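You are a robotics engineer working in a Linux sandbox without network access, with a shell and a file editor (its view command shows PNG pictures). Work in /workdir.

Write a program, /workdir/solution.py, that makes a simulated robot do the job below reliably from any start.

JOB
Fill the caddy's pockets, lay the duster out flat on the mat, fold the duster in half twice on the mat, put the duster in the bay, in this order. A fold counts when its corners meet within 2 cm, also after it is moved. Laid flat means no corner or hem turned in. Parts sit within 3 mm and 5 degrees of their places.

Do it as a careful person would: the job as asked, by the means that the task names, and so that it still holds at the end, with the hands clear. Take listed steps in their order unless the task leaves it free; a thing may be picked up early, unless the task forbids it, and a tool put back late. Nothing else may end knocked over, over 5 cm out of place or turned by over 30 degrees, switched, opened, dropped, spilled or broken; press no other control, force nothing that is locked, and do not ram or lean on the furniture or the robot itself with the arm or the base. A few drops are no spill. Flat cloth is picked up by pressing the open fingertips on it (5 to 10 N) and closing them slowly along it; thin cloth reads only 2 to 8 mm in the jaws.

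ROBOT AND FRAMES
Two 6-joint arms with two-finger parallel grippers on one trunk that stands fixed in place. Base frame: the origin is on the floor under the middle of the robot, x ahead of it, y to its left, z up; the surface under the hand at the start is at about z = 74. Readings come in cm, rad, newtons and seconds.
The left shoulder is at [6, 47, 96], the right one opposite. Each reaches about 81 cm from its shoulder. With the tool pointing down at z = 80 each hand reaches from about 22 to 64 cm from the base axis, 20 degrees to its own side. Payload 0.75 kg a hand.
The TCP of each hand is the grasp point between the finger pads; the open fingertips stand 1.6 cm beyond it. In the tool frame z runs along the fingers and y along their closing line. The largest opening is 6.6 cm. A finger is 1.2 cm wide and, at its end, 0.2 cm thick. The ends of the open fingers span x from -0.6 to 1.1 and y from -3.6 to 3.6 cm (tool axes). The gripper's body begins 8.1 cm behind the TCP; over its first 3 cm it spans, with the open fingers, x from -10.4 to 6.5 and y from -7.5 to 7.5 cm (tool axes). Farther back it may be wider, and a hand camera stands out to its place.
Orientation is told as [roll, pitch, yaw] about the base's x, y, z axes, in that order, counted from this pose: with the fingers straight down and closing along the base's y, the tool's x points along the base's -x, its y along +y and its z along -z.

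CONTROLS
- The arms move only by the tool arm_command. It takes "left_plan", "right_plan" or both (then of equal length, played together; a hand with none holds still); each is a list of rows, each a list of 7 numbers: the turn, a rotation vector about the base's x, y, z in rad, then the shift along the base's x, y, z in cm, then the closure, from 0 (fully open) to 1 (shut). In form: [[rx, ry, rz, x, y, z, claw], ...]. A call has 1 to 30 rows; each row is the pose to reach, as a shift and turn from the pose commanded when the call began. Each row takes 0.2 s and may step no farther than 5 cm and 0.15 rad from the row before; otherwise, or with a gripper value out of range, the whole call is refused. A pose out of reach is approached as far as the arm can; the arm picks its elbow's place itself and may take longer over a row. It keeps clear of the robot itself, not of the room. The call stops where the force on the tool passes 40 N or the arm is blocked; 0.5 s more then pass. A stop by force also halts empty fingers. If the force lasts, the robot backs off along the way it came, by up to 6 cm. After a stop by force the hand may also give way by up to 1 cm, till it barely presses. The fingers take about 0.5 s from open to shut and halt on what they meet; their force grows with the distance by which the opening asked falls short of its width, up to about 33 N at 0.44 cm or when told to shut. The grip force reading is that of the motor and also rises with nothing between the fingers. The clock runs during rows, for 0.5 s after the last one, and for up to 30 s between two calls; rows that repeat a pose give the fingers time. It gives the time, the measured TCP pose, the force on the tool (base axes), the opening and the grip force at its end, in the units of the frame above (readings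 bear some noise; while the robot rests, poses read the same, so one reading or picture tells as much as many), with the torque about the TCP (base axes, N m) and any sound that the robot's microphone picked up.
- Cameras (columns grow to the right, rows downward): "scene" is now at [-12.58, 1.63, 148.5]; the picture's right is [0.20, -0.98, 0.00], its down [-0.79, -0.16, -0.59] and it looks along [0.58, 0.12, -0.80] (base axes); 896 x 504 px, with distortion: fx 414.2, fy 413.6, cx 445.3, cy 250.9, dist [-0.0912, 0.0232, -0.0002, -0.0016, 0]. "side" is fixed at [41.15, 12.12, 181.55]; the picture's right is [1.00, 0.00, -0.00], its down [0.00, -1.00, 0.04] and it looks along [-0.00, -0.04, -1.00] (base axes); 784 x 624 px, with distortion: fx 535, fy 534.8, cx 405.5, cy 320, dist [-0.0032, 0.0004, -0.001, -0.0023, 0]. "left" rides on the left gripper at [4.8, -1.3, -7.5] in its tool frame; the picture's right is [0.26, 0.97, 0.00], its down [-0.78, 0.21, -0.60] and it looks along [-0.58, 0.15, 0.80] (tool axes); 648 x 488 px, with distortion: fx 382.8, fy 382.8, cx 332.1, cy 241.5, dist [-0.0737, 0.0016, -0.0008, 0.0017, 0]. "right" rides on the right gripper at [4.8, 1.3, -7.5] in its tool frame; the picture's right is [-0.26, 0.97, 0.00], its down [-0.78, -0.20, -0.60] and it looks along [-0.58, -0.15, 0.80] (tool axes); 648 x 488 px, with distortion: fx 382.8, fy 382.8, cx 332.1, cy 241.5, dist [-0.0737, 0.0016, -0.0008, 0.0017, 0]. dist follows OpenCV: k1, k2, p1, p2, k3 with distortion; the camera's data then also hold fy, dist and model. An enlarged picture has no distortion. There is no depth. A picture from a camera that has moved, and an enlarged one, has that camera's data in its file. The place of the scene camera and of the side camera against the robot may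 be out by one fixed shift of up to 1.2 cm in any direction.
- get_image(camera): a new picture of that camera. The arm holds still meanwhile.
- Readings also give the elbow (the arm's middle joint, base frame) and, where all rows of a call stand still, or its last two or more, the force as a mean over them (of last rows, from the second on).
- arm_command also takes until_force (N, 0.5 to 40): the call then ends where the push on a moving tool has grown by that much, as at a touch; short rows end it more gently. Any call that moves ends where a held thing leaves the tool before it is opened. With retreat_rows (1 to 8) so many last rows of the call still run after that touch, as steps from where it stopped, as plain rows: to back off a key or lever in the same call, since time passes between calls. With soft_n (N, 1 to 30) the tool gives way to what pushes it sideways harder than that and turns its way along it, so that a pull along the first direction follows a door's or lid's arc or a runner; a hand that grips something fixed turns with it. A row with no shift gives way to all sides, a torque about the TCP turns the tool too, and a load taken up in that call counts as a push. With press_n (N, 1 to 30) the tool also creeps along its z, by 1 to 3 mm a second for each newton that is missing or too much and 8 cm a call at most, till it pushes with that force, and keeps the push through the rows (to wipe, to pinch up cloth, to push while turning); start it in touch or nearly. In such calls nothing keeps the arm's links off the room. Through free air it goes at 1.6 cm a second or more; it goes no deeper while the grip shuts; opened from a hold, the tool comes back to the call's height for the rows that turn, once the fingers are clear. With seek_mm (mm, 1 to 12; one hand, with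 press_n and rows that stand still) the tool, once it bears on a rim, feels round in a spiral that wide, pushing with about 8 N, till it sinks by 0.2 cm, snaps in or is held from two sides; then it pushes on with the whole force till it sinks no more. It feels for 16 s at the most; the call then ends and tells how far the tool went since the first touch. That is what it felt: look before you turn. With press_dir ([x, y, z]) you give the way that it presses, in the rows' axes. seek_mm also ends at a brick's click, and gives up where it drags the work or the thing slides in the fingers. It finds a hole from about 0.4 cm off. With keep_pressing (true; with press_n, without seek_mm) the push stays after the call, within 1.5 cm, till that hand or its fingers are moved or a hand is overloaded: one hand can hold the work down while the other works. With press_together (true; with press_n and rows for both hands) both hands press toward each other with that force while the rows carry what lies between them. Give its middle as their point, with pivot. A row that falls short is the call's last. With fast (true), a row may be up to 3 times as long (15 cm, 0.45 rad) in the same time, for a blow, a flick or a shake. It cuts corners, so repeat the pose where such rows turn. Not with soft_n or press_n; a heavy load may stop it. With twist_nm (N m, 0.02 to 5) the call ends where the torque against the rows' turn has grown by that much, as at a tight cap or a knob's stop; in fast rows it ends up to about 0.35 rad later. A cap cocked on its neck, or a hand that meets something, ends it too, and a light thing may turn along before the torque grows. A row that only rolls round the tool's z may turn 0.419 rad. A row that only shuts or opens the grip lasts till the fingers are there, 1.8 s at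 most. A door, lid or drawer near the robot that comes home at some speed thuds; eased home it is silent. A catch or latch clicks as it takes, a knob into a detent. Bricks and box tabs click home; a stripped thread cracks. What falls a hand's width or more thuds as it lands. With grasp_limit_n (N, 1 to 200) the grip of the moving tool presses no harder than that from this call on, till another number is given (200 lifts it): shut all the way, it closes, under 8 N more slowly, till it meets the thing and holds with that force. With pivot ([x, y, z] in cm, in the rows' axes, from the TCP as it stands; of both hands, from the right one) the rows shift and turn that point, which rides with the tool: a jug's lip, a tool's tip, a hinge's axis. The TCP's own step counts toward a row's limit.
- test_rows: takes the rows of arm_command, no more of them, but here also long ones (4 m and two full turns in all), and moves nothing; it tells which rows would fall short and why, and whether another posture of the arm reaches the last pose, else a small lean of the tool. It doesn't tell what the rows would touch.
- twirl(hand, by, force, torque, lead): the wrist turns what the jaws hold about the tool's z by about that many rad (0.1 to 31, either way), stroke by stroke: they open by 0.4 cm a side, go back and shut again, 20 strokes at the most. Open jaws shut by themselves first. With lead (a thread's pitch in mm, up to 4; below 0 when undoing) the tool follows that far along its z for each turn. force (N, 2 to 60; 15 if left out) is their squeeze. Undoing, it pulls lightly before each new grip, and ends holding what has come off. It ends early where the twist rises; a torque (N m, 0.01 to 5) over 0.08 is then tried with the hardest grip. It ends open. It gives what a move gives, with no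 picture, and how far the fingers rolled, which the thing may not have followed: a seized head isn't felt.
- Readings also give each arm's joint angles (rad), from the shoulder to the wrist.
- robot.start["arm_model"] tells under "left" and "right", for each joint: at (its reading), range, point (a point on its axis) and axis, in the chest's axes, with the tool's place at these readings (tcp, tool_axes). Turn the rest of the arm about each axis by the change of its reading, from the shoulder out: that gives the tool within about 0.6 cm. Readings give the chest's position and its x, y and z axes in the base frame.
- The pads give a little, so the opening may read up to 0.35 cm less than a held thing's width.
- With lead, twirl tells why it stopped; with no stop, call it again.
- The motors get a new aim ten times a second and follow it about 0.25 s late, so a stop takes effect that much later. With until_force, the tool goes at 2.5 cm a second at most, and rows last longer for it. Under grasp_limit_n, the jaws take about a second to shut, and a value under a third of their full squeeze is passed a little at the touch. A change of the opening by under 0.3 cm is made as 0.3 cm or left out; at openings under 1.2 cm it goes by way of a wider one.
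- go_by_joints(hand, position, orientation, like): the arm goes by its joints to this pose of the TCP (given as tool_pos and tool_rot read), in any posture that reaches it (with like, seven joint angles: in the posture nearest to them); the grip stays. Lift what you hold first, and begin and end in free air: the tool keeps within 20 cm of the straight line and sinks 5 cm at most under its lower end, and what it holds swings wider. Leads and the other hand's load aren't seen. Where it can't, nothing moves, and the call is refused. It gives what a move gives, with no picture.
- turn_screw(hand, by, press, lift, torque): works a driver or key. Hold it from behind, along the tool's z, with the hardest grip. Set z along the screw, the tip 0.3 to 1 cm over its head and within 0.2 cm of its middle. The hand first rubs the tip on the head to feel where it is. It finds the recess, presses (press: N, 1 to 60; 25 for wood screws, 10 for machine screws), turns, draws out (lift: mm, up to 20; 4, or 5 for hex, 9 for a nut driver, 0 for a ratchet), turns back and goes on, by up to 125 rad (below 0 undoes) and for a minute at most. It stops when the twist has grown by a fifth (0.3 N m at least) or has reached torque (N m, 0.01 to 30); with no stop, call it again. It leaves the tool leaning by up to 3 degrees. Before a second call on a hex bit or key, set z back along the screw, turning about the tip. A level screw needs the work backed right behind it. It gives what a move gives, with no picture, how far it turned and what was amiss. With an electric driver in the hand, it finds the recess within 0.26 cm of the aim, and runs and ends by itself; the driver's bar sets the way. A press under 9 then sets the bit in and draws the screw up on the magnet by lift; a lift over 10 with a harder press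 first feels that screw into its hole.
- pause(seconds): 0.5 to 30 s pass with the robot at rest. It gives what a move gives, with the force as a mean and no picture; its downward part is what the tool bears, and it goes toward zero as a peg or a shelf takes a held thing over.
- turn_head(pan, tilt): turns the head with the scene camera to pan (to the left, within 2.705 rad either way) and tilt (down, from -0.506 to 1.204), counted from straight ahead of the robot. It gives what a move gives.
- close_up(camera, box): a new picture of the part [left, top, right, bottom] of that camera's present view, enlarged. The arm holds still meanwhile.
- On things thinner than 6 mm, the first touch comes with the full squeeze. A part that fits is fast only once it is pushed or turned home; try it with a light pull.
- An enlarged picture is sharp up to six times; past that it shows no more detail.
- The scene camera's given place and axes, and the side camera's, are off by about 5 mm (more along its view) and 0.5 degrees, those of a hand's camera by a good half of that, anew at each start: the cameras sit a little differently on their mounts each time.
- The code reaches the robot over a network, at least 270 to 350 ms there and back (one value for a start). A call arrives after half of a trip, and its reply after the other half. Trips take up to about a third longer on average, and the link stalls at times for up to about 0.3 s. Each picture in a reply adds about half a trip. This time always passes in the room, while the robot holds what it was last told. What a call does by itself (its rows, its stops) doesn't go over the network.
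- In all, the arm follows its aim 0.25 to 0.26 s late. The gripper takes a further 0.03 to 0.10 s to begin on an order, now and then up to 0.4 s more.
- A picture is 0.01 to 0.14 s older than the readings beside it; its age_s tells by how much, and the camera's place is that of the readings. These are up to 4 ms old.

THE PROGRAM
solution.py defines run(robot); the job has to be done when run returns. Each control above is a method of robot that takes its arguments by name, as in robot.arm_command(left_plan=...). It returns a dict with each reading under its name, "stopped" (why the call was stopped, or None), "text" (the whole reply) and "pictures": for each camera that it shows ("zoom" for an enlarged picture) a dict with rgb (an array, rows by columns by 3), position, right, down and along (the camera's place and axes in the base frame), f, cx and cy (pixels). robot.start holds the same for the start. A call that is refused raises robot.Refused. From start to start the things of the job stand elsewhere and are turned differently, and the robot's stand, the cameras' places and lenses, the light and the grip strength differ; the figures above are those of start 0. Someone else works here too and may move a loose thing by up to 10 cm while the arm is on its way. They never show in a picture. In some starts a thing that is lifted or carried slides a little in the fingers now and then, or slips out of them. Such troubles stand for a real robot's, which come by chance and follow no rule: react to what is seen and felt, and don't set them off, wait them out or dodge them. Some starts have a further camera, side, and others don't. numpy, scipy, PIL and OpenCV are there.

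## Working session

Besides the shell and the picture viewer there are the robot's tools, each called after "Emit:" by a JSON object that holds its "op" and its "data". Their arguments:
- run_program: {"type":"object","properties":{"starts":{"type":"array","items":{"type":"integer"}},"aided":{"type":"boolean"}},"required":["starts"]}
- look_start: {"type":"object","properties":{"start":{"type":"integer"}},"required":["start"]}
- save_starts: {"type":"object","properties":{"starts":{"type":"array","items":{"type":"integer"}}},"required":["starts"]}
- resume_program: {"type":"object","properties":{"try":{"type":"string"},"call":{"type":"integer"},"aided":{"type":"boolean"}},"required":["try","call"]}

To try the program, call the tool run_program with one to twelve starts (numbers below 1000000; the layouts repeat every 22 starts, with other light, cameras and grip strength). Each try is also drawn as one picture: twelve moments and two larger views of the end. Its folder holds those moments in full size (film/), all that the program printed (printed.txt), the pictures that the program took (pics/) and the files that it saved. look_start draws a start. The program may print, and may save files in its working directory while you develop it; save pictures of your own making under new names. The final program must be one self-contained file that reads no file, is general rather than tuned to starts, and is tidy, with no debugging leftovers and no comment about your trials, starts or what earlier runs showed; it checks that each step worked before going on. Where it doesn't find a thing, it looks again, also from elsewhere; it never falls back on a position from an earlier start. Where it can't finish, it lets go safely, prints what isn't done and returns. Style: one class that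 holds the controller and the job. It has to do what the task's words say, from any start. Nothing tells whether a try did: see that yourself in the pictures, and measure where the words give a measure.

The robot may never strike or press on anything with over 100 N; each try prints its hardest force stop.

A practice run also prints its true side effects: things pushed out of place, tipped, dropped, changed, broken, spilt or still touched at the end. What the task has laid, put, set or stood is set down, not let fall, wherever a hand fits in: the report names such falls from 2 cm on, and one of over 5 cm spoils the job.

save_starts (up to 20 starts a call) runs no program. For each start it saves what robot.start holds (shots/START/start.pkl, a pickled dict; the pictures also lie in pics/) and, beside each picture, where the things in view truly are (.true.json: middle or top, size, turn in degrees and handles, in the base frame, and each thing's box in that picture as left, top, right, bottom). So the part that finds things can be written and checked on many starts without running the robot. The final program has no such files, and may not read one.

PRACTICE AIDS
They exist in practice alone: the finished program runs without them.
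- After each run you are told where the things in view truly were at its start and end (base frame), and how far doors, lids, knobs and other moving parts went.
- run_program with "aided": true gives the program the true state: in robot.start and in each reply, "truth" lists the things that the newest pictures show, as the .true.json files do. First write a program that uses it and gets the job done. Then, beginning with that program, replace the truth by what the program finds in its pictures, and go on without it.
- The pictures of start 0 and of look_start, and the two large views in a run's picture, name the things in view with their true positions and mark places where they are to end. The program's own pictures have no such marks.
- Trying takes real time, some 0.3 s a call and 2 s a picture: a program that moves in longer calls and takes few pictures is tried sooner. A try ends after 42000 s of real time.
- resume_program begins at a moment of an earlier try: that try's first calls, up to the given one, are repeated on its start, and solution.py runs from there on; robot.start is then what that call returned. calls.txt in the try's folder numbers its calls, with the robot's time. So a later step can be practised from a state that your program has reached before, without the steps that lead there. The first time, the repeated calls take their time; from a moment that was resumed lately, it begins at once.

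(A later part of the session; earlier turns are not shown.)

```bash
cd /workdir; cat dev/cl3.py dev/pa.py dev/x4.py; sed -n 1,200p dev/dbg.py
```

```text
from dbg import *
import job
class D3(Dbg):
    def play(s,rows,o):
        ok=super().play(rows,o)
        if 'short' in s.state['text']: s.note('   SHORT',' | '.join(l for l in s.state['text'].split('\n') if 'short' in l)[:300])
        return ok
    def take_up(s,hs):
        super().take_up(hs); s.note('  up',*[f"{h[0]} {s.tip(h)} o={s.opening(h)} g={s.state[h+'_grasp_force']}" for h in hs])
    def come_down(s,poses,*a):
        super().come_down(poses,*a)
        for h,(p,R) in poses.items(): s.plan.setdefault(h,p+tip_offset(R)); s.plan.setdefault(h+'y',R[:,1])
        s.dump()
        s.note('  at',*[f"{h[0]} e={s.pose(h)[0]-p} lean={np.degrees(np.arcsin(-R[2,0])):.0f} F={s.state[h+'_wrist_force'][2]}" for h,(p,R) in poses.items()])
    def smooth_out(s,hs,*a):
        s.note('  down',*[f"{h[0]} {s.tip(h)} o={s.opening(h)}" for h in hs]); super().smooth_out(hs,*a)
    def pull_taut(s,*a):
        w=super().pull_taut(*a); s.note('  width %.1f'%w); return w
    def best_pair(s,*a):
        b=super().best_pair(*a); s.note('pair',b and (round(b.merit,2),b.way)); return b
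    def see_duster(s):
        d=super().see_duster(); s.plan={}; s.log[-1]['plan']=s.plan; s.log[-1]['laid']=s.laid; s.log[-1]['tag']='duster'; s.dump()
        r=fit_rectangle(d.outline); t=s.truth.get('duster'); x=''
        if t:
            C=np.array(t['own_corners']); D=norm(C[:,None]-C[None]); x=f'true {t["lies_open"]} top {t["top_z"]-74:.1f} {[round(float(D[i,k]),1) for i,k in((0,1),(1,2),(2,3),(3,0),(0,2),(1,3))]}'
        s.note(f'LOOK {d.area/CLOTH**2:.2f} at',r.centre-s.mat.centre,r.size,'%.0f'%np.degrees(r.yaw),r.blunt,'%.2f'%r.stray,x); s.save(f's{s.n}.pkl'); return d
    def dump(s): pickle.dump(s.log,open('log.pkl','wb'))
    def save(s,name):
        for v in s.frame.values(): v.maps.clear()
        pickle.dump({k:v for k,v in vars(s).items() if k not in('robot','out','log','shots')},open(name,'wb'))
    def cloth_loop(s,n,folds=0):
        for k in range(n):
            d=s.see_duster(); r=fit_rectangle(d.outline)
            if folds==2 and r.size.max()<19: break
            if folds>=1 and has_shape(r,CLOTH/2,CLOTH,1.5): s.note('FOLD2'); s.fold_across(r); folds=2; continue
            p=s.first_fold_pinches(r)
            if p: s.note('FOLD1'); s.fold_lengthwise(p); folds=1; continue
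            folds=0; s.open_further(d,s.laid is None)
        else: s.see_duster()
from cl3 import *
TN=dict(zip([p.name for p in PARTS],['small screw pot','spare push switch','spare lock relay','fuse case','pocket torch','pocket line tester','lens cleaner bottle']))
class P3(D3):
    def tr(s,p):
        t=s.truth.get(TN[p.name]); return t and f"true {s.to_table(t['centre'])[:2]} foot {t['foot_top_z'][0]-74:.1f} yaw {t['yaw']} tilt {t['tilt']}"
    def survey(s):
        s.tag='survey'; ok=super().survey(); s.log[-1]['found']=dict(s.found); s.log[-1]['caddy']=s.caddy; s.dump(); s.save(f's{s.n}.pkl')
        s.note('SURVEY',''.join('S' if s.is_seated(p) else '-' if p.name not in s.found else 'u' if s.found[p.name][1][2,2]>.9 else 'F' for p in PARTS),s.caddy and s.caddy[0][:2])
        for p in PARTS:
            t=s.truth.get(TN[p.name])
            if t and (p.name not in s.found or t['tilt']>3 or norm(placed(s.found[p.name],p.height/2*UP)-s.to_table(t['centre']))>.3): s.note('   !!',p.name,s.found.get(p.name,[0])[0],s.tr(p))
        return ok
    def move_part(s,pl):
        s.note('MOVE',pl.part.name,pl.hand,'seat' if pl.rim else 'aside',f'cost {pl.cost:.1f} lean {np.degrees(np.arcsin(-pl.grip[1][2,0])):.0f} w {pl.width}',s.found[pl.part.name][0][:2],pl.target[0][:2]); s.tag='pick '+pl.part.name; super().move_part(pl)
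    def pick(s,pl):
        h=super().pick(pl); s.note('  picked',h,pl.held and pl.held[0]-undone(pl.grip)[0],s.opening(pl.hand),s.tr(pl.part)); s.tag='put '+pl.part.name; return h
    def check_hold(s,pl,v):
        held=pl.held; h=super().check_hold(pl,v); s.log[-1].update(held=held,held2=pl.held,caddy=s.caddy,hand=pl.hand); s.dump(); return h
    def put(s,pl,*a):
        ok=super().put(pl,*a); s.note('  put',ok,s.opening(pl.hand)); return ok
    def recognise(s,v,h):
        old=set(s.found); super().recognise(v,h)
        if s.log[-1]['cam']!='scene': s.note('  handlook',set(s.found)-old)
from x3 import *
def level(v): return np.r_[v,0.]
class X4(X3):
    limit=3700; flip=False; empties=0
    # ---- poses for held cloth
    def tilted(s,hand,spot,base):
        out=unit((spot-s.arms[hand].shoulder)[:2])
        for short in np.arange(0,30,1.5):
            for tilt,slew in sorted(product(np.arange(0,.9,.04),(0,.08,.16,.24,.32)),key=lambda c:c[0]+1.5*c[1]):
                pose=tip_pose(spot-level(short*out),about_z(SIDE[hand]*slew)@turn(tilt*level(-across(out)))@base)
                if reaches(s.arms[hand],*pose,twist=2.7) and s.is_clear(*pose,0.):
                    if tilt>.2 or short or slew: s.note('    tilted',hand,tilt,slew,short)
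                    return pose
        s.note('    NOPOSE',hand,spot); return s.goal(hand)
    def held_axes(s,hand,line,roll):
        g=s.grips[hand]; return turn(-roll*level(toward(line)))@turn(getattr(g,'splay',0)*level(across(toward(line))))@tool_axes(line+g.turn,g.lean)
    def lowest(s,line,roll):
        return max([1.]+[1.3-body(*tip_pose(np.zeros(3),s.held_axes(h,line,roll)),2.)[16:,2].min() for h in s.grips if roll>.3])
    def held(s,centre,height,line,roll=0.):
        height=max(height,s.lowest(line,roll))
        return {h:s.tilted(h,at_height(centre+g.along*toward(line),height),s.held_axes(h,line,roll)) for h,g in s.grips.items()}
    def lead(s,frames,speed=10,**o):
        P=[s.held(*f) for f in frames]; return s.travel({h:[p[h] for p in P] for h in s.grips},speed=speed,**o)
    def lower(s,frames,speed=10):
        for f in frames:
            s.travel({h:[(p+(s.goal(h)[0]-s.pose(h)[0])*UP,R)] for h,(p,R) in s.held(*f).items()},speed=speed)
    def lay(s,end,line,roll,run=19):
        way=across(toward(line))
        s.lower([(end-b*run/19*way,z,line,roll*k) for b,z,k in((14,11.8,.3),(8,9.5,.45),(2,4.5,1),(0,3.2,1),(0,1.,1))[:4 if s.lowest(line,roll)>3 else 5]])
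        s.note('  laid',*[f"{h[0]} {s.tip(h)} z={s.pose(h)[1][:,2]} o={s.opening(h)}" for h in s.grips])
    def unhand(s,line,roll):
        way=across(toward(line))
        if roll<.3: return s.release(list(s.grips),way,'h')
        back=level(np.sin(roll)*way)+np.cos(roll)*UP
        s.travel({h:[(None,None,1.6),(s.goal(h)[0]+3.8*back,),(s.goal(h)[0]+4*back+5*UP,)] for h in s.grips},speed=8); s.park(*s.grips)
    def snap(s,c,r=15,z=2.): s.scene(box(c,r,z))
    # ---- measuring
    def err4(s,tag,tail):
        C=s.corners(); b=s.bottom; F=np.stack([level(tail),level(across(tail)),UP],1); o=C[s.far[b]]
        s.note('ERR',tag,'max %.1f'%norm(C[:,None]-C[None]).max(),'top %.1f'%(s.truth['duster']['top_z']-74),'| in-bot',(C[s.near[b]]-o)@F,'| in-top',(C[s.near[1-b]]-o)@F,'| top',(C[s.far[1-b]]-o)@F)
    # ---- flat
    def ear(s,q):
        if s.laid is None or q.skew>.3: return None
        away=cdist(q.corners,np.linspace(*s.laid,20)).min(1)>15; k=int((q.blunt*away).argmax())
        full=any(away[n%4] and abs(q.sides[min(n,k)%4]-CLOTH)<1.2 for n in(k-1,k+1))
        return k if away[k] and full and q.sides.min()>22 and 1.25<q.blunt[k]<3.2 and q.bow<1.6 else None
    def bend_back(s,q,k):
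        K=q.corners; inward=unit(unit(K[k-1]-K[k])+unit(K[(k+1)%4]-K[k])); b=q.blunt[k]; C=s.corners(); c=C[norm(C[:,:2]-K[k]).argmin()]
        s.note('EAR b %.1f'%b,'true s %.1f side %.1f z %.1f'%((c[:2]-K[k])@inward,(c[:2]-K[k])@across(inward),c[2]-74)); spot=K[k]+1.9*inward; opts=[]
        for h,side in product(SIDE,(1,-1)):
            yaw=heading(side*across(inward)); pose=s.stance(h,at_height(spot,.35),yaw,0.,5.); rel=abs(wrap(yaw-heading(spot-s.arms[h].shoulder[:2])))
            if pose and rel<2.2: opts.append((rel+3*abs(pose[1][2,0])+.05*norm(spot+12*inward-s.arms[h].shoulder[:2]),h,yaw,pose))
        if not opts: s.note('no ear pose'); return False
        _,h,yaw,pose=min(opts,key=lambda o:o[0]); s.come_down({h:pose},5.,5.); s.glance(h); s.gather([h]); s.take_up([h])
        if not s.holds_cloth(h): s.park(h); s.empties+=1; return False
        at=lambda t,z:s.tilted(h,at_height(spot+t*inward,z),pose[1])
        s.travel({h:[at(2,6),at(8,6),at(12,2)]},speed=12); s.steer(h,at(13,.7),speed=6); s.snap(spot+6*inward,12)
        s.travel({h:[at(9,5),at(3,4.5),at(-.5,2)]},speed=12); s.steer(h,at(-.5,.8),speed=6); s.let_go([h],-1.5*inward); return True
    def step(s,duster,q):
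        k=s.ear(q); s.flip=False
        if k is not None and s.ironed<2:
            s.ironed+=1; n=s.empties
            if s.bend_back(q,k): return
            if s.empties>n: s.ironed=2; return
        s.flip=k is not None and s.empties>=2; s.ironed=0
        if s.flip: s.note('FLIP'); s.empties=0
        s.open_further(duster,None,s.stuck)
    def open_further(s,duster,shape,stuck):
        tips=outline_tips(duster,s.laid); s.hem=None
        plan=None if s.laid is None or (stuck%4==3 and duster.area<.7*CLOTH**2) else s.best_pair(duster,tips,.1*min(stuck,3))
        if not plan: return s.trail(duster,*s.best_single(duster,tips))
        s.v='0'
        if s.hem:
            v=s.lands[s.handled['fin']%len(s.lands)]; s.handled['fin']+=1
            poses={h:s.stance(h,at_height(e.corner+{'K':2.7,'M':3.3}[v]*e.along+.9*e.inward,.3),heading(SIDE[h]*across(e.along)),0.,4.2) for h,e in zip(SIDE,s.hem)}
            if all(poses.values()):
                s.v=v; s.slides={h:level(2.*e.along) for h,e in zip(SIDE,s.hem)}
                s.come_down(poses,4.2); s.gather2(poses,press_n=4,press_dir=[0,0,-1]); s.take_up(poses)
                if all(map(s.holds_cloth,SIDE)): s.flat_hands=True; s.spread(plan.way,True); s.flat_hands=False
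                else: s.note('MISSED'); s.smooth_out(SIDE,[0,0])
                return
        if not s.pinch({h:g.pose for h,g in plan.grips.items()},inward=duster.centre): return s.smooth_out(SIDE,[0,0])
        s.spread(plan.way,bool(s.hem))
    def spread(s,way,on_mat):
        v=s.v; way=-way if s.flip else way; s.note('SPREAD',way,on_mat,v)
        centre,width,way=s.work_centre(),s.hand_span()+.8,np.array([way,0])
        s.hang_between(centre-8*way,width,30.); width=s.pull_taut(centre-8*way,width,30.)
        end=centre+(CLOTH/2-(4.8 if v=='0' else 1.2))*way
        s.carry(s.apart([(end-31*way,width,28.)]),rest=3)
        pts=((16,14,0),(4,3.2,0),(0,1.,0)) if v=='0' else ((17,15,0),(5,5,0),(0,1.,0)) if v=='K' else ((17,15,0),(5,5,0),(0,1.,2.4))
        s.lay_down(s.apart([(end-b*way,width-w,h) for b,h,w in pts]))
        if v=='0': s.smooth_out(SIDE,2.6*way)
        else:
            s.correct({h:(s.pose(h)[0]+(TABLE+.15-s.tip(h)[2])*UP,s.pose(h)[1]) for h in SIDE},.3)
            s.travel({h:[(s.goal(h)[0]+level(.8*way+[0,2.*SIDE[h]]),None,4.5)] for h in SIDE},rows=4,rest=1)
            if v=='M': s.travel({h:[(s.goal(h)[0]+level([0,1.5*SIDE[h]]),)] for h in SIDE},speed=6,rest=1)
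            s.park(*SIDE)
        s.laid=[end+[0,side*width/2] for side in(1,-1)]
    # ---- fold 1
    def fold_lengthwise(s,poses):
        rolls=s.f1[s.handled['f1']%len(s.f1)]; s.handled['f1']+=1; s.note('FOLD1',rolls); C0=s.corners()
        o=np.argsort(-C0[:,0]); s.far=sorted(o[:2],key=lambda k:-C0[k,1]); s.near=sorted(o[2:],key=lambda k:-C0[k,1])
        if not s.pinch(poses): s.smooth_out(SIDE,[0,0]); return
        width=s.hand_span()+.8; mid=(s.tip(L)+s.tip(R_))[:2]/2; line=np.pi/2
        s.grips={h:Bag(along=SIDE[h]*width/2,turn=-np.pi*(h==L),lean=.2) for h in SIDE}
        end=np.array([38. if max(rolls)>1 else 36.,np.clip(9*np.sign(s.mat.centre[1]),s.mat.centre[1]-3.5,s.mat.centre[1]+3.5)])
        s.lead([(mid,8,heading(s.tip(L)-s.tip(R_))),(mid,14,line)])
        for i,roll in enumerate(rolls):
            if i: s.lead([(end+[4,0],10,line,.4*rolls[i-1])])
            s.lead([(end+[19,0],15.5,line,.25*roll)],rest=3); s.lay(end,line,roll); s.snap(end+[7,0],19); s.err1('held1 %.2f'%roll)
        s.unhand(line,roll); s.laid=[end+[0,side*width/2] for side in(1,-1)]
    def nudge(s,kind):
        C=s.corners(); poses={}; drags={}; s.note('NUDGE',kind)
        for h,a,b in zip(SIDE,s.far,s.near):
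            drags[h]=(C[b]-C[a])*[1,1,0]+[-.3,0,0]; spot=np.array([min(C[a,0],C[b,0])-kind,SIDE[h]*(min(SIDE[h]*C[[a,b],1])-2.)])
            poses[h]=s.stance(h,at_height(spot,.6),heading(spot-s.arms[h].shoulder[:2]),.1,1.)
        if not all(poses.values()): s.note('no nudge'); return
        s.come_down(poses,1.); p={h:s.tip(h) for h in SIDE}
        s.travel({h:[(),(),(),(s.goal(h)[0]+drags[h]+.5*unit(drags[h]),)] for h in SIDE},speed=3,rest=2,press_n=1.5,press_dir=[0,0,-1])
        s.note('  dragged',*[s.tip(h)-p[h] for h in SIDE]); s.snap(C.mean(0),19); s.err1('nudging'); s.park(*SIDE)
    # ---- fold 2
    def cross_pinches(s,shape,kind,lift):
        out=toward(shape.yaw); far,near=(L,R_) if shape.centre[1]>0 else (R_,L)
        a=shape.centre-(shape.size[0]/2-.6)*out; short=14.65-np.sqrt(14.65**2-lift**2)
        b=shape.centre+(shape.size[0]/2-(1.3 if kind=='S' else 1.7+short))*out
        for dy,la,lb in product((0,.15,.3),(.62,.75),(.1,) if kind=='S' else(0.,-.12,-.24)):
            A=s.stance(near,at_height(a,.3),shape.yaw-SIDE[near]*dy,la,6.5)
            B=s.stance(far,at_height(b,.25),shape.yaw-SIDE[far]*np.pi/2,lb,4.5,-.11*SIDE[far]) if kind=='S' else s.stance(far,at_height(b,.3 if kind=='P' else .5),shape.yaw,lb,6.5)
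            if A and B and min(cdist(body(A[0]+dz*UP,A[1],6.5),body(*B,6.5)).min() for dz in np.linspace(lift-8,lift+1,7))>2.:
                return Bag(near=near,far=far,A=A,B=B,width=norm(b-a)+short,line=shape.yaw+np.pi*(far==R_),out=out)
    def fold_across(s,shape):
        kind,lift,rolls=s.f2[s.handled['f2']%len(s.f2)]; s.handled['f2']+=1; s.note('FOLD2',kind,lift,rolls); rolls=(0,.75) if kind=='S' else rolls
        p=s.cross_pinches(shape,kind,lift)
        if not p: s.note('no cross pose'); return False
        near,far=p.near,p.far; s.bottom=0 if far==L else 1
        s.travel({far:[(p.B[0]+[2,20*SIDE[far],9],p.B[1],6.5)]})
        if not s.pinch({near:p.A},6.5,shape.centre): s.park(L,R_); return False
        if kind=='S':
            s.come_down({far:p.B},4.5); s.correct({far:p.B},.5); s.gather([far],level(-2.25*p.out))
        else:
            s.steer(near,(p.A[0]+lift*UP,p.A[1]),speed=8); s.glance(far); s.snap(shape.centre,17); C=s.corners()
            s.note('  tent lower %.1f upper %.1f'%(norm(np.diff(C[s.near],axis=0))[0],norm(np.diff(C[s.far],axis=0))[0]),'hem x',C[:,0]-s.tip(near)[0])
            s.come_down({far:p.B},6.5); s.glance(far); s.gather([far],**(dict(press_n=3,press_dir=[0,0,-1]) if kind=='P' else {}))
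        s.take_up([far]); s.glance(far)
        if not s.holds_cloth(far): s.smooth_out(SIDE,[0,0]); return False
        s.grips={}
        for h,(_,R) in((near,p.A),(far,p.B)):
            s.grips[h]=Bag(along=SIDE[h]*(p.width+1.)/2,turn=heading(-across(R[:2,1]))-p.line,lean=np.arcsin(-R[2,0]))
        mid=(s.tip(L)+s.tip(R_))[:2]/2; line=np.pi/2; end=np.array([39.,np.clip(7.,s.mat.centre[1]-9,s.mat.centre[1]+9)]); top=end+[19,0]
        s.lead([(mid,9,p.line),(mid,15.5,p.line)],rest=1); s.snap(mid,15,8); s.err4('hang',np.array([0,-SIDE[far]])); s.note('  span %.1f of %.1f'%(s.hand_span(),p.width))
        s.grips[near].lean=.42; s.grips[near].turn=-np.pi*(near==L)
        if kind=='S': s.grips[far].splay=.25*SIDE[far]
        else: s.grips[far].lean=min(s.grips[far].lean,-.15)
        P=s.held(top,15.5,line); s.note('  gap',cdist(body(*P[L],0.),body(*P[R_],0.)).min())
        s.lead([(mid+k**2*(top-mid),15.5,p.line+k*(line-p.line),.25*k*rolls[0]) for k in(.25,.5,.75)],speed=14)
        for i,roll in enumerate(rolls):
            if i: s.lead([(end+[4,0],10,line,.4*rolls[i-1])])
            s.lead([(top,15.5,line,.25*roll)],rest=3); s.lay(end,line,roll); s.snap(end+[7,0]); s.err4('held2 %.2f'%roll,np.array([1,0]))
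            if s.spread_of()>8: break
        s.unhand(line,roll); s.laid=[end+[0,side*CLOTH/4] for side in(1,-1)]; return True
    # ---- stow
    def stow_test(s,shape):
        kind,rolls=s.st[s.handled['st']%len(s.st)]; s.handled['st']+=1; s.note('STOW',kind,rolls); h=R_
        yaw=shape.yaw-(0 if kind=='side' else np.pi/2); inward=across(toward(yaw)); half=shape.size[int(kind=='side')]/2
        pose=s.stance(h,at_height(shape.centre-(half-1.45)*inward,.25),yaw,roll=.11)
        if not pose: s.note('no scoop pose'); return
        s.come_down({h:pose},4.5); s.correct({h:pose},.5); s.gather([h],level(2.25*inward)); s.take_up([h])
        tail=toward(shape.yaw); s.snap(shape.centre); s.err4('scooped',tail)
        if not s.holds_cloth(h): return s.park(h)
        s.grips={h:Bag(along=0.,turn=np.pi,lean=np.arcsin(-pose[1][2,0]))}; p=s.tip(h)[:2]; line=yaw+np.pi
        end=np.array([p[0]+(4 if kind!='arc' else 1),max(p[1]-24,s.mat.centre[1]-20)])
        if kind=='side': s.lead([(p+[0,-3],4,line),(end+[0,7],7,np.pi)])
        elif kind=='arc': s.lead([(p+[-2,-2],4,line+.2),(p+[-3,-7],6,line+.8),(end+[-1,7],7,np.pi-.1)])
        else: s.lead([(p+[2,0],9,line),(p+[4,0],15.5,line+.4),(end+[0,19],15.5,np.pi)],rest=2)
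        if kind!='side': tail=np.array([0,1.])
        s.grips[h].lean=0.
        if kind=='hang': s.lay(end,np.pi,rolls[0])
        else: s.lower([(end+[0,3.5],5,np.pi,rolls[0]),(end,1.5,np.pi,rolls[0])],8)
        s.snap(end+[0,7]); s.err4('held3 %.2f'%rolls[0],tail)
        for roll in rolls[1:]:
            s.lower([(end+[0,1],6,np.pi,roll),(end+[0,-2],1.5,np.pi,roll)],8); s.snap(end+[0,5]); s.err4('held3 %.2f'%roll,tail)
        s.unhand(np.pi,rolls[-1]); s.laid=[end+[side*CLOTH/4,0] for side in(1,-1)]; s.see_shape(); s.err4('moved',tail)
    def cycle(s):
        while not s.late():
            duster=s.see_duster(); q=fit_quad(duster.outline); poses=s.flat_pinches(q)
            if not poses:
                s.largest,s.stuck=(duster.area,0) if duster.area>s.largest+20 else (s.largest,s.stuck+1)
                s.step(duster,q); continue
            s.largest=s.stuck=s.empties=s.ironed=0
            s.fold_lengthwise(poses); shape=s.see_shape(); E=s.err1('fold1')
            if .7<max(map(norm,E))<4.5:
                s.nudge(s.nudges[s.handled['nu']%2]); s.handled['nu']+=1; shape=s.see_shape(); E=s.err1('nudged')
            if max(map(norm,E))>3.2 or not s.fold_across(shape): continue
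            shape=s.see_shape(); s.err4('fold2',np.array([1,0]))
            if s.spread_of()<5 and shape.size.max()<19: s.stow_test(shape)
        s.see_duster()
T5,T8,P5,S0=('T',5),('T',8),('P',5),('S',0)
RA,RB,RC=(0,1.1),(.8,1.1),(1.1,.8)
V={7:(T8,P5),9:(T5,T8),10:(T8,P5),11:(P5,T8),13:(S0,T5),14:(T5,S0),16:(T8,T5),19:(P5,S0),6:(T8,S0),8:(P5,T5),12:(S0,T8),15:(T5,P5)}
def config(j,n):
    i=list(V).index(n); j.lands=['KM','MK'][i%2]; j.f1=[[(1.1,),(.85,)],[(.85,),(1.1,)],[(0,1.1),(.85,)]][i%3]; j.plan={}; j.largest=j.stuck=0
    j.f2=[(*v,[RA,RB,RC][(i+k)%3]) for k,v in enumerate(V[n])]; j.nudges=[[2.5,5],[5,2.5]][i//2%2]
    j.st=[[('arc',(0,.8)),('side',(0,.8)),('hang',(.8,))][(i//2+k)%3] for k in range(3)]
def main(j):
    config(j,start_no()); setup(j); j.cycle()
import sys,time,pickle,os
from job import *
np.set_printoptions(precision=2, suppress=True, linewidth=200)
cv2.setNumThreads(1)
class Dbg(CaddyJob):
    def __init__(s,robot):
        s.out=open('log.txt','w'); s.n=0; s.t0=time.time(); s.truth={}; s.log=[]; s.tag=None
        st=robot.start
        if 'arm_model' not in st:
            s.robot=robot; return
        s.keep(st); super().__init__(robot)
    def keep(s,r):
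        for t in r.get('truth') or []: s.truth[t['name']]=t
    def call(s,c,**k):
        r=super().call(c,**k); s.n+=1; s.keep(r)
        if r.get('stopped') and 'until_force' not in k: s.note('   STOPPED '+str(r['stopped']))
        if c in('get_image','close_up'):
            P=next(iter(r['pictures'].values()))
            s.log.append(dict(n=s.n,cam=k['camera'],tag=s.tag,pic={a:b for a,b in P.items() if a!='rgb'},read={a:b for a,b in s.state.items() if a not in('pictures','text','truth')},truth=dict(s.truth),fix=s.scene_fix,arms={h:Bag(**vars(a)) for h,a in s.arms.items()},mat=s.mat,gap=dict(s.gap)))
            pickle.dump(s.log,open('log.pkl','wb'))
        return r
    def note(s,*a): print(f"[{s.n}|p{len(s.log)}|t{s.state['t']:.0f}|r{time.time()-s.t0:.0f}]",*a,file=s.out,flush=True)
    def show(s,tag,*hs):
        s.note(tag,*(f"{h[0]}: p={s.pose(h)[0]} e={s.pose(h)[0]-s.goal(h)[0]} F={s.state[h+'_wrist_force']} o={s.opening(h)} g={s.state[h+'_grasp_force']}" for h in hs))
    def side(s,pts):
        w=s.frame['side']; px=project(w,pts).reshape(-1,2); size=np.array(w.rgb.shape[1::-1])
        lo=np.clip(px.min(0),0,size-40); hi=np.clip(px.max(0),lo+39,size)
        return s.grab('side',[int(v) for v in np.r_[lo,hi]])
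    def save(s,name=None):
        d={k:v for k,v in vars(s).items() if k not in('robot','out','log','shots')}
        pickle.dump(d,open(name or f'state{s.n}.pkl','wb')); s.note('saved state')
    def restore(s,name):
        st=s.robot.start; vars(s).update(pickle.load(open(name,'rb'))); s.t0=time.time(); s.shots={h:[] for h in SIDE}
    def off(s):
        "table frame minus true frame, at the mat"
        return np.r_[s.mat.centre-np.array(s.truth['mat']['top'][:2]),0]
    def to_table(s,P):
        P=np.array(P,float); m=np.array(s.truth['mat']['top']); return (P-m)@about_z(s.mat.yaw).T+at_height(s.mat.centre,0.)
    def dus(s,tag=''):
        d=s.truth['duster']; s.note('duster',tag,d['own_corners'],'open',d['lies_open'],'top',d['top_z']); return s.to_table(d['own_corners'])
def box(c,r,h=0.):
    return at_height(np.array(c)[:2]+r*np.array([[1,1],[1,-1],[-1,1],[-1,-1.]]),h)
def loadlog(run):
    import glob
    run=sorted(glob.glob(f'/workdir/runs/{run}' if 'start' in run else f'/workdir/runs/{run}*'))[0]
    log=pickle.load(open(run+'/log.pkl','rb')); fs=[f for f in sorted(glob.glob(run+'/pics/*.png'),key=lambda f:int(os.path.basename(f).split('_')[0])) if not os.path.basename(f).startswith('000')]
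    for e,f in zip(log,fs): e['file']=f
    return log
def getview(e):
    v=view_of({**e['pic'],'rgb':cv2.imread(e['file'])[:,:,::-1].copy()}); h=e['cam']
    if h=='scene': return posed(v,v.place+e['fix'][1],e['fix'][0]@v.axes)
    if h=='side': return v
    return hand_view(e['arms'][h],Bag(view=v,reading=getread(e,h)))
def getread(e,h): return np.array(e['read'][h+'_tool_pos']),Rotation.from_euler('xyz',e['read'][h+'_tool_rot']).as_matrix()@DOWNWARD
def getpose(e,h): return true_pose(e['arms'][h],*getread(e,h))
def totable(e,P):
    m=np.array(e['truth']['mat']['top']); return (np.array(P,float)-m)@about_z(e['mat'].yaw).T+at_height(e['mat'].centre,0.)
L,R_=LEFT,RIGHT
def start_no(): 
    import re
    return int(re.search(r'start(\d+)',os.getcwd()).group(1))
def setup(j):
    f=f'/workdir/cache/{start_no()}.pkl'; os.makedirs('/workdir/cache',exist_ok=True)
    j.park(L,R_)
    if os.path.exists(f):
        j.mat,j.scene_fix,errs,j.frame['scene']=pickle.load(open(f,'rb')); j.call('turn_head',pan=-0.1,tilt=0.9)
        for h in SIDE: j.arms[h].errors=errs[h]
    else:
        assert j.find_table()
        for h in (R_,L):
            j.tag='cal'; ok=j.calibrate(h); a=j.arms[h].errors
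            j.note(h,ok,len(j.shots[h]),'%.2f'%j.refit_arm(h),np.degrees(a[:6]),a[6:12],np.degrees(a[12:])); j.park(h)
        j.frame['scene'].maps.clear()
        pickle.dump((j.mat,j.scene_fix,{h:j.arms[h].errors for h in SIDE},j.frame['scene']),open(f,'wb'))
    j.tag=None
def guarded(cls,body):
    def run(robot):
        import traceback
        j=cls(robot)
        try: body(j)
        except Exception: traceback.print_exc(file=j.out); j.out.flush(); print('EXC')
    return run
```

```bash
cd /workdir; cat src/d_ctrl.py; sed -n 140,165p src/e_caddy.py; cat dev/fake.py; cat /tmp/t.py; cat dev/x1.py | head -60
```

```text
# ---------------------------------------------------------------- the job

class CaddyJob:
    """The controller of the two arms and the cameras, and the job that they do."""

    def __init__(self, robot):
        self.robot = robot
        self.state = robot.start
        chest = np.array(self.state["chest position"], float)
        self.arms = {hand: arm_shape(self.state["arm_model"][hand], chest, SIDE[hand]) for hand in SIDE}
        self.aim = {hand: self.reading(hand) for hand in SIDE}
        self.gap = {hand: self.state[hand + "_opening"] for hand in SIDE}
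        self.frame = {name: view_of(picture) for name, picture in self.state["pictures"].items()}
        self.scene_fix = (np.eye(3), np.zeros(3))
        self.shots = {hand: [] for hand in SIDE}
        self.mat = None
        self.caddy = None
        self.found = {}
        self.doubted = set()
        self.handled = Counter()
        self.laid = None
        self.dice = np.random.default_rng(0)

    # ------------------------------------------------------------ moving

    def call(self, control, **arguments):
        reply = getattr(self.robot, control)(**arguments)
        if "left_tool_pos" in reply:
            self.state = reply
        return reply

    def note(self, text):
        print(text)

    def reading(self, hand):
        return (np.array(self.state[hand + "_tool_pos"], float),
                Rotation.from_euler("xyz", self.state[hand + "_tool_rot"]).as_matrix() @ DOWNWARD)

    def pose(self, hand):
        """Where the tool really is."""
        return true_pose(self.arms[hand], *self.reading(hand))

    def goal(self, hand):
        """Where the tool is told to be; it trails this by friction and load."""
        return true_pose(self.arms[hand], *self.aim[hand])

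    def opening(self, hand):
        return self.state[hand + "_opening"]

    def travel(self, paths, speed=18.0, rows=1, rest=0, **options):
        """Lead hands through waypoints (place, axes, gap); None keeps a value. True unless stopped."""
        route = [{hand: (*self.goal(hand), self.gap[hand]) for hand in paths}]
        for points in zip(*paths.values()):
            ends = {hand: [old if new is None else new for old, new in zip(route[-1][hand], (*point, None, None, None))]
                    for hand, point in zip(paths, points)}
            route += rows_between(self.arms, route[-1], ends, speed * ROW_TIME, 0.13, rows)
        plan, last = [], {hand: (*self.aim[hand], self.gap[hand]) for hand in paths}
        for row in route[1:]:
            ends = {hand: (*motor_pose(self.arms[hand], place, axes), gap) for hand, (place, axes, gap) in row.items()}
            plan += rows_between(self.arms, last, ends, 4.9, 0.146, 1)
            last = ends
        plan += plan[-1:] * rest
        return all(self.play(plan[first:first + 30], options) for first in range(0, len(plan), 30))

    def play(self, rows, options):
        plans = {hand + "_plan": [] for hand in rows[0]}
        for row in rows:
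            for hand, (place, axes, gap) in row.items():
                change = np.r_[turn_of(axes @ self.aim[hand][1].T), place - self.aim[hand][0]]
                plans[hand + "_plan"].append([*change.tolist(), float(np.clip(1 - gap / FULL_GAP, 0, 1))])
        reply = self.call("arm_command", **plans, **options)
        stopped = reply["stopped"] or "out of reach" in reply["text"]
        if stopped:
            self.call("pause", seconds=0.5)
        for hand, (place, axes, gap) in rows[-1].items():
            self.aim[hand] = self.reading(hand) if stopped else (place, axes)
            self.gap[hand] = gap
        return not stopped

    def move(self, hand, place=None, axes=None, gap=None, **options):
        return self.travel({hand: [(place, axes, gap)]}, **options)

    def shift(self, hand, offset, **options):
        return self.move(hand, self.goal(hand)[0] + offset, **options)

    def making_up(self, hand, pose):
        """The command for a pose, with what the tool now lacks of its command added."""
        now, goal = self.pose(hand), self.goal(hand)
        return goal[0] + pose[0] - now[0], pose[1] @ now[1].T @ goal[1]

    def steer(self, hand, pose, **options):
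        return self.move(hand, *self.making_up(hand, pose), rest=1, **options)

    def park(self, *hands):
        """Take hands up and out of the scene camera's view of the table."""
        paths = {}
        for hand in hands:
            place, axes = self.goal(hand)
            home = self.arms[hand].shoulder + [24.0, 6.0 * SIDE[hand], 6.0]
            above = np.r_[place[:2], max(place[2], TABLE + 15)]
            paths[hand] = [(above, axes), (), (home, tool_axes(0.0), FULL_GAP)]
        self.travel(paths, speed=22, rest=1)
        for hand in hands:
            if norm(self.reading(hand)[0] - self.aim[hand][0]) > 1.2:
                self.call("pause", seconds=0.5)
                self.aim[hand] = self.reading(hand)

    # ------------------------------------------------------------ looking

    def grab(self, camera, box=None):
        if box is None:
            self.frame[camera] = view_of(self.call("get_image", camera=camera)["pictures"][camera])
            return self.frame[camera]
        return view_of(self.call("close_up", camera=camera, box=box)["pictures"]["zoom"])

    def levelled(self, view):
        rotation, shift = self.scene_fix
        return posed(view, view.place + shift, rotation @ view.axes)

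    def scene(self, points=None):
        """A picture of the scene camera: all of its view, or enlarged round these points."""
        if points is None:
            return self.levelled(self.grab("scene"))
        whole = self.levelled(self.frame["scene"])
        pixels = project(whole, points).reshape(-1, 2)
        size = np.array(whole.rgb.shape[1::-1])
        low = np.clip(pixels.min(0), 0, size - 40)
        high = np.clip(pixels.max(0), low + 39, size)
        return self.levelled(self.grab("scene", [int(value) for value in np.r_[low, high]]))

    def shoot(self, hand):
        return Bag(view=self.grab(hand), reading=self.reading(hand))

    def glance(self, hand):
        return hand_view(self.arms[hand], self.shoot(hand))

    # ------------------------------------------------------------ calibrating

    def find_table(self):
        """Face the mat and level the scene camera on it."""
        for pan, tilt in ((-0.1, 0.9), (0.4, 0.8), (-0.6, 0.8), (0.0, 0.6)):
            self.call("turn_head", pan=pan, tilt=tilt)
            self.call("pause", seconds=0.5)
            self.mat = find_mat(self.scene())
            if self.mat is None:
                continue
            view = self.scene(at_height(square(self.mat.centre, 22), 0.0))
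            found = align_to_mat(view, self.mat, at_height(self.mat.centre, 0.0), True)
            if found:
                self.scene_fix = (found[0].axes @ view.axes.T, found[0].place - view.place)
                return True
        return False

    def mat_viewpoints(self, hand, count):
        """Poses, as unlike one another as can be, from which the hand's camera sees the mat."""
        arm, rng, poses = self.arms[hand], np.random.default_rng(0), []
        for _ in range(4000):
            place = at_height(self.mat.centre + rng.uniform([-22, -40], [12, 40]), rng.uniform(17, 27))
            axes = tool_axes(heading(place - arm.shoulder) + rng.uniform(-1.3, 1.3), rng.uniform(-0.3, 0.7))
            sight = axes @ [-0.45, 0, 0.89]
            spot = place[:2] - sight[:2] * (place[2] - TABLE + 3) / sight[2]
            if (np.abs(spot - self.mat.centre).max() < 14 and place[0] > 27 and place[1] * SIDE[hand] > -14
                    and reaches(arm, place, axes, 1.5)):
                poses.append((place, axes))
        angles = np.array([inverse(arm, *pose) for pose in poses]) * [2, 1, 1, 1, 1, 0.6]
        chosen = [int(norm(angles - np.median(angles, 0)).argmin())]
        while len(chosen) < count:
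            chosen.append(int(norm(angles[:, None] - angles[chosen]).min(1).argmax()))
        order = chosen[:1]
        while len(order) < count:
            order.append(min(set(chosen) - set(order), key=lambda k: norm(angles[k] - angles[order[-1]])))
        return [poses[k] for k in order]

    def refit_arm(self, hand):
        """Find the joint offsets, base shift and camera mount that explain all pictures of the mat."""
        arm, shots = self.arms[hand], self.shots[hand]
        doubt = np.repeat([0.04, 0.04, 0.9, 0.3, 0.006], 3)

        def residuals(errors):
            parts = [errors / doubt]
            for shot in shots:
                view = hand_view(arm, shot, errors)
                parts += [turn_of(view.axes @ shot.true.axes.T) / 0.0015, (view.place - shot.true.place) / 0.06]
            return np.concatenate(parts)

        fit = least_squares(residuals, arm.errors, loss="soft_l1", f_scale=2.0, x_scale=doubt)
        arm.errors = fit.x
        return float(np.median(np.abs(fit.fun[15:])))

    def calibrate(self, hand):
        arm = self.arms[hand]
        for place, axes in self.mat_viewpoints(hand, 8):
            self.move(hand, place, axes, FULL_GAP, speed=22, rest=3)
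            shot = self.shoot(hand)
            found = align_to_mat(hand_view(arm, shot), self.mat, self.pose(hand)[0], len(self.shots[hand]) < 3)
            if found:
                shot.true = found[0]
                self.shots[hand].append(shot)
                spread = self.refit_arm(hand)
        return len(self.shots[hand]) >= 5 and spread < 1.5
        """Seat a part, front row first; or else set it, or a part in its way, where it can be gripped."""
        row = [part for part in loose if part.pocket[0] == loose[0].pocket[0]]
        places = [pose[0] for part in row for pose in (self.found[part.name], self.pocket_pose(part))]
        nearness = {part.name: norm(places - self.found[part.name][0]).min() for part in loose[len(row):]}
        others = sorted((part for part in loose if nearness.get(part.name, 99) < 14), key=lambda p: nearness[p.name])
        plans = chain(map(self.plan_seating, row), (self.plan_aside(RIGHT, part) for part in row + others),
                      (self.plan_aside(LEFT, part) for part in row), map(self.plan_seating, loose[len(row):]))
        return next(filter(None, plans), None)

    # ------------------------------------------------------------ moving the parts

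    def ferry(self, hand, path, gap, blocks, load=np.zeros((0, 3))):
        """Go up, across and down into a path, as low as the hand and its load stay clear."""
        start, points = self.goal(hand), np.vstack([hull_of(gap), load])
        for level in np.arange(max(start[0][2], path[0][0][2]), TABLE + 60, 1.0):
            ends = [(np.r_[place[:2], level], axes, gap) for place, axes in (start, path[0])]
            rows = [row[hand] for row in rows_between(self.arms, *({hand: end} for end in ends), 2.0, 0.2, 2)]
            if level > TABLE + 22 or all(self.is_clear(*row) and placed(row, points)[:, 2].min() > TABLE + 2.5
                                         and clearance(placed(row, points), blocks) > 2.5 for row in rows):
                break
        return self.travel({hand: [ends[0][:2], (), ends[1], (), *path]}, speed=16, rest=2)

    def holds_part(self, plan):
        return -0.6 < self.opening(plan.hand) - plan.width < 0.3

    def pick(self, plan):
"a kinematic stand-in for the robot, to catch errors in dev code"
import sys; sys.path.insert(0,'/workdir/dev')
from dbg import *
class Fake:
    def __init__(s,n,pics):
        s.start=pickle.load(open(f'/workdir/shots/{n}/start.pkl','rb')); s.st={k:v for k,v in s.start.items() if k!='pictures'}; s.pics=pics; s.rows=0
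    def reply(s,**k): return {**s.st,'stopped':None,'text':'','pictures':{},**k}
    def arm_command(s,**k):
        for h in SIDE:
            if h+'_plan' in k:
                P=np.array(k[h+'_plan']); assert len(P)<=30; D=np.diff(np.vstack([np.zeros(7),P]),axis=0); assert norm(D[:,3:6]).max()<5.01
                r=P[-1]; s.st[h+'_tool_pos']=np.array(s.st[h+'_tool_pos'])+r[3:6]
                s.st[h+'_tool_rot']=(Rotation.from_rotvec(r[:3])*Rotation.from_euler('xyz',s.st[h+'_tool_rot'])).as_euler('xyz')
                s.st[h+'_opening']=max(.4,(1-r[6])*FULL_GAP); s.st[h+'_grasp_force']=30
        s.st['t']+=.2*len(P)+.9; return s.reply()
    def pause(s,seconds): return s.reply()
    def turn_head(s,**k): return s.reply()
    def get_image(s,camera,**k):
        e=s.pics[0]; return s.reply(pictures={camera:{**e['pic'],'rgb':cv2.imread(e['file'])[:,:,::-1].copy()}},truth=list(e['truth'].values()))
    def close_up(s,camera,box):
        r=s.get_image(camera); r['pictures']['zoom']=r['pictures'][camera]; return r
def fake(cls,n,run,calls):
    os.makedirs(f'/tmp/f_start{n}',exist_ok=True); os.chdir(f'/tmp/f_start{n}')
    E={e['n']:e for e in loadlog(run)}; r=Fake(n,[E[calls[0]]]); j=cls(r); e=E[calls[0]]
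    j.mat,j.scene_fix,j.arms=e['mat'],e['fix'],e['arms']; j.frame['scene']=pickle.load(open(f'/workdir/cache/{n}.pkl','rb'))[3]; j.plan={}; j.park(L,R_)
    return j,r,E
import sys; sys.path.insert(0,'/workdir/dev')
from fake import *
from x4 import *
for n,run,flat,strip,packet in((11,'048_start11',220,237,264),(14,'048_start14',101,117,None),(8,'048_start8',None,None,None)):
    E={e['n']:e for e in loadlog(run)}; D=[k for k,e in E.items() if e['tag']=='duster']
    op=lambda k:E[k]['truth']['duster']['lies_open']
    flat=flat or max(D,key=op); strip=strip or min(D,key=lambda k:abs(op(k)-.5)+(k<flat)); packet=packet or min(D,key=lambda k:abs(op(k)-.26)+(k<flat))
    j,r,E=fake(X4,n,run,[flat]); config(j,n)
    d=j.see_duster(); q=fit_quad(d.outline)
    for k in range(4): j.bend_back(q,k)
    j.laid=E[flat]['laid']; j.step(d,q); j.step(d,q)
    j.f1=[(0,.85,1.1)]; j.fold_lengthwise(j.flat_pinches(q) or P0) if n!=8 else None; j.far,j.near=[0,1],[2,3]; r.pics=[E[strip]]; sh=j.see_shape(); j.err1('f1'); j.nudge(2.5)
    sh.size[0]=14.4; sh.yaw=0.02; sh.centre=np.array([42,np.clip(9*np.sign(j.mat.centre[1]),j.mat.centre[1]-3.5,j.mat.centre[1]+3.5)])
    j.f2=[(*v,(0,.8,1.1)) for v in(T5,T8,S0)]; X4.spread_of=lambda s:1
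    for _ in range(3): j.fold_across(sh)
    r.pics=[E[packet]]; sh=j.see_shape(); sh.centre=np.array([44,min(7,j.mat.centre[1]+9)])
    for _ in range(3): j.stow_test(sh)
    print(n,''.join(l.split(']',1)[1][:170].rstrip()+'\n' for l in open('log.txt') if not any(w in l for w in('ERR','  at ','saved','  up ','quad','LOOK'))))
from full import *
import job
LAND={'A':(2,4.5,4.5),'B':(2,0,9),'C':(1,6.7,0),'D':(3.5,2.25,8),'E':(0,2.25,5)}
class X(F3):
    limit=3300
    def blocks(s,besides=None): return []
    def work_centre(s,on_mat=True): return super().work_centre(True)
    def late(s): return time.time()-s.t0>s.limit
    def corners(s): return s.to_table(s.truth['duster']['own_corners'])
    def err(s,tag):
        C=s.corners(); t=s.truth['duster']; s.note('ERR',tag,'max %.1f'%norm(C[:,None]-C[None]).max(),'top %.1f'%(t['top_z']-74),*[c for c in C-np.r_[C.mean(0)[:2],74]])
    def reaching(s,hand,spot,height,yaw,lean=0.,roll=0.):
        spot=at_height(spot,height); out=unit((spot-s.arms[hand].shoulder)[:2]); twist=wrap(heading(out)-yaw)
        more=np.arange(lean,.8,.08) if abs(twist)<1.1 and not roll else []
        opts=[(0.,0.,l) for l in more]+[(t,sh,more[-1] if len(more) else lean) for t,sh in sorted(product(np.arange(0,.1 if roll else 1.2,.04),(0,.1,.25)),key=lambda c:c[0]+3*c[1])]
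        for short in np.arange(0,30,1.5):
            for tilt,share,l in opts:
                axes=turn(tilt*np.r_[-across(out),0])@turn(np.r_[roll*toward(yaw),0])@tool_axes(yaw+share*twist,l)
                pose=tip_pose(spot-np.r_[short*out,0],axes)
                if reaches(s.arms[hand],*pose) and s.is_clear(*pose,0.): return pose
            if roll: return s.reaching(hand,spot,height,yaw,lean,np.sign(roll)*max(abs(roll)-.1,0))
        return s.goal(hand)
    def spread(s,way,on_mat):
        v=s.lands[s.handled['spread']%len(s.lands)]; s.handled['spread']+=1; o,f,d=LAND[v]; s.note('SPREAD',way,on_mat,v)
        centre,width,way=s.work_centre(),s.hand_span()+.8,np.array([way,0])
        s.hang_between(centre-8*way,width,30.); width=s.pull_taut(centre-8*way,width,30.)
        hem=centre+CLOTH/2*way; end=hem-(.3+f+d)*way
        s.carry(s.apart([(hem-33*way,width,27.)]),rest=3)
        s.lay_down(s.apart([(p,width,h) for p,h in((hem-20*way,14),(end+(o-1.5)*way,5.5),(end+o*way,4.2),(end,1.))]))
        s.note('  down',*[f"{h[0]} {s.tip(h)} o={s.opening(h)}" for h in SIDE])
        s.correct({h:(s.pose(h)[0]+(TABLE+.15-s.tip(h)[2])*UP,s.pose(h)[1]) for h in SIDE},.3)
        s.travel({h:[(s.goal(h)[0]+np.r_[(f-2.25)*way,0],None,4.5)] for h in SIDE},rows=4,rest=1)
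        if d: s.travel({h:[(s.goal(h)[0]+np.r_[d*way+[0,.5*SIDE[h]],0],)] for h in SIDE},speed=8,rest=1,press_n=3,press_dir=[0,0,-1])
        s.park(*SIDE); s.laid=[hem-4.8*way+[0,side*width/2] for side in(1,-1)]
    def fold_lengthwise(s,poses):
        roll,over,sweep=s.f1; s.note('FOLD1',s.f1); C0=s.corners()
        if not s.pinch(poses): s.smooth_out(SIDE,[0,0]); return
        width=s.hand_span()+.8+s.wide
        end=np.array([np.clip(42,*(s.mat.centre[0]+np.array([-8,8])))-5.,s.work_centre()[1]])
        s.hang_between(end+[16,0],width,15.5,speed=10,rest=3)
        P=s.apart([(end+[b,0],width,h) for b,h in((12,12),(1.5-over,4.5),(-over,3.2),(0,1.))])
        s.lay_down({h:[(*p[:3],.12 if roll else p[3],SIDE[h]*roll*k) for p,k in zip(P[h],(.3,1,1,1))] for h in SIDE},10)
        s.note('  down',*[f"{h[0]} {s.tip(h)} z={s.pose(h)[1][:,2]}" for h in SIDE])
        s.let_go(SIDE,np.array([-sweep,0])); s.laid=[end+[0,side*width/2] for side in(1,-1)]
        o=np.argsort(-C0[:,0]); s.far=sorted(o[:2],key=lambda k:-C0[k,1]); s.near=sorted(o[2:],key=lambda k:-C0[k,1])
    def err1(s,tag):
        C=s.corners(); E=[C[b]-C[a] for a,b in zip(s.far,s.near)]; s.note('ERR',tag,*E,'top %.1f'%(s.truth['duster']['top_z']-74)); return E
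    def nudge(s,shape):
        C=s.corners(); poses={}; drags={}
        for h,a,b in zip(SIDE,s.far,s.near):
            drags[h]=(C[a]-C[b])*[1,1,0]; spot=C[b][:2]+[-6.,-2.2*SIDE[h]]
            poses[h]=s.stance(h,at_height(spot,.5),-SIDE[h]*np.pi/2,.3,0.)
        if not all(poses.values()): s.note('no nudge'); return
        s.come_down(poses,1.)
        s.travel({h:[(),(),(),(s.goal(h)[0]+drags[h]+.4*unit(drags[h]),)] for h in SIDE},speed=3,rest=2,press_n=2,press_dir=[0,0,-1]); s.park(*SIDE)
    def fold_across(s,shape):
        deep,lift,roll=s.f2; s.note('FOLD2',s.f2)
        hand=L if shape.centre[1]>5 else R_; out=toward(shape.yaw); middle=shape.centre+0.0*across(out)
        crease=s.stance(hand,at_height(middle-(shape.size[0]/2-deep)*out,.3),shape.yaw,gap=6.5)
        if not(crease and s.pinch({hand:crease},6.5,shape.centre)): s.park(hand); return
```

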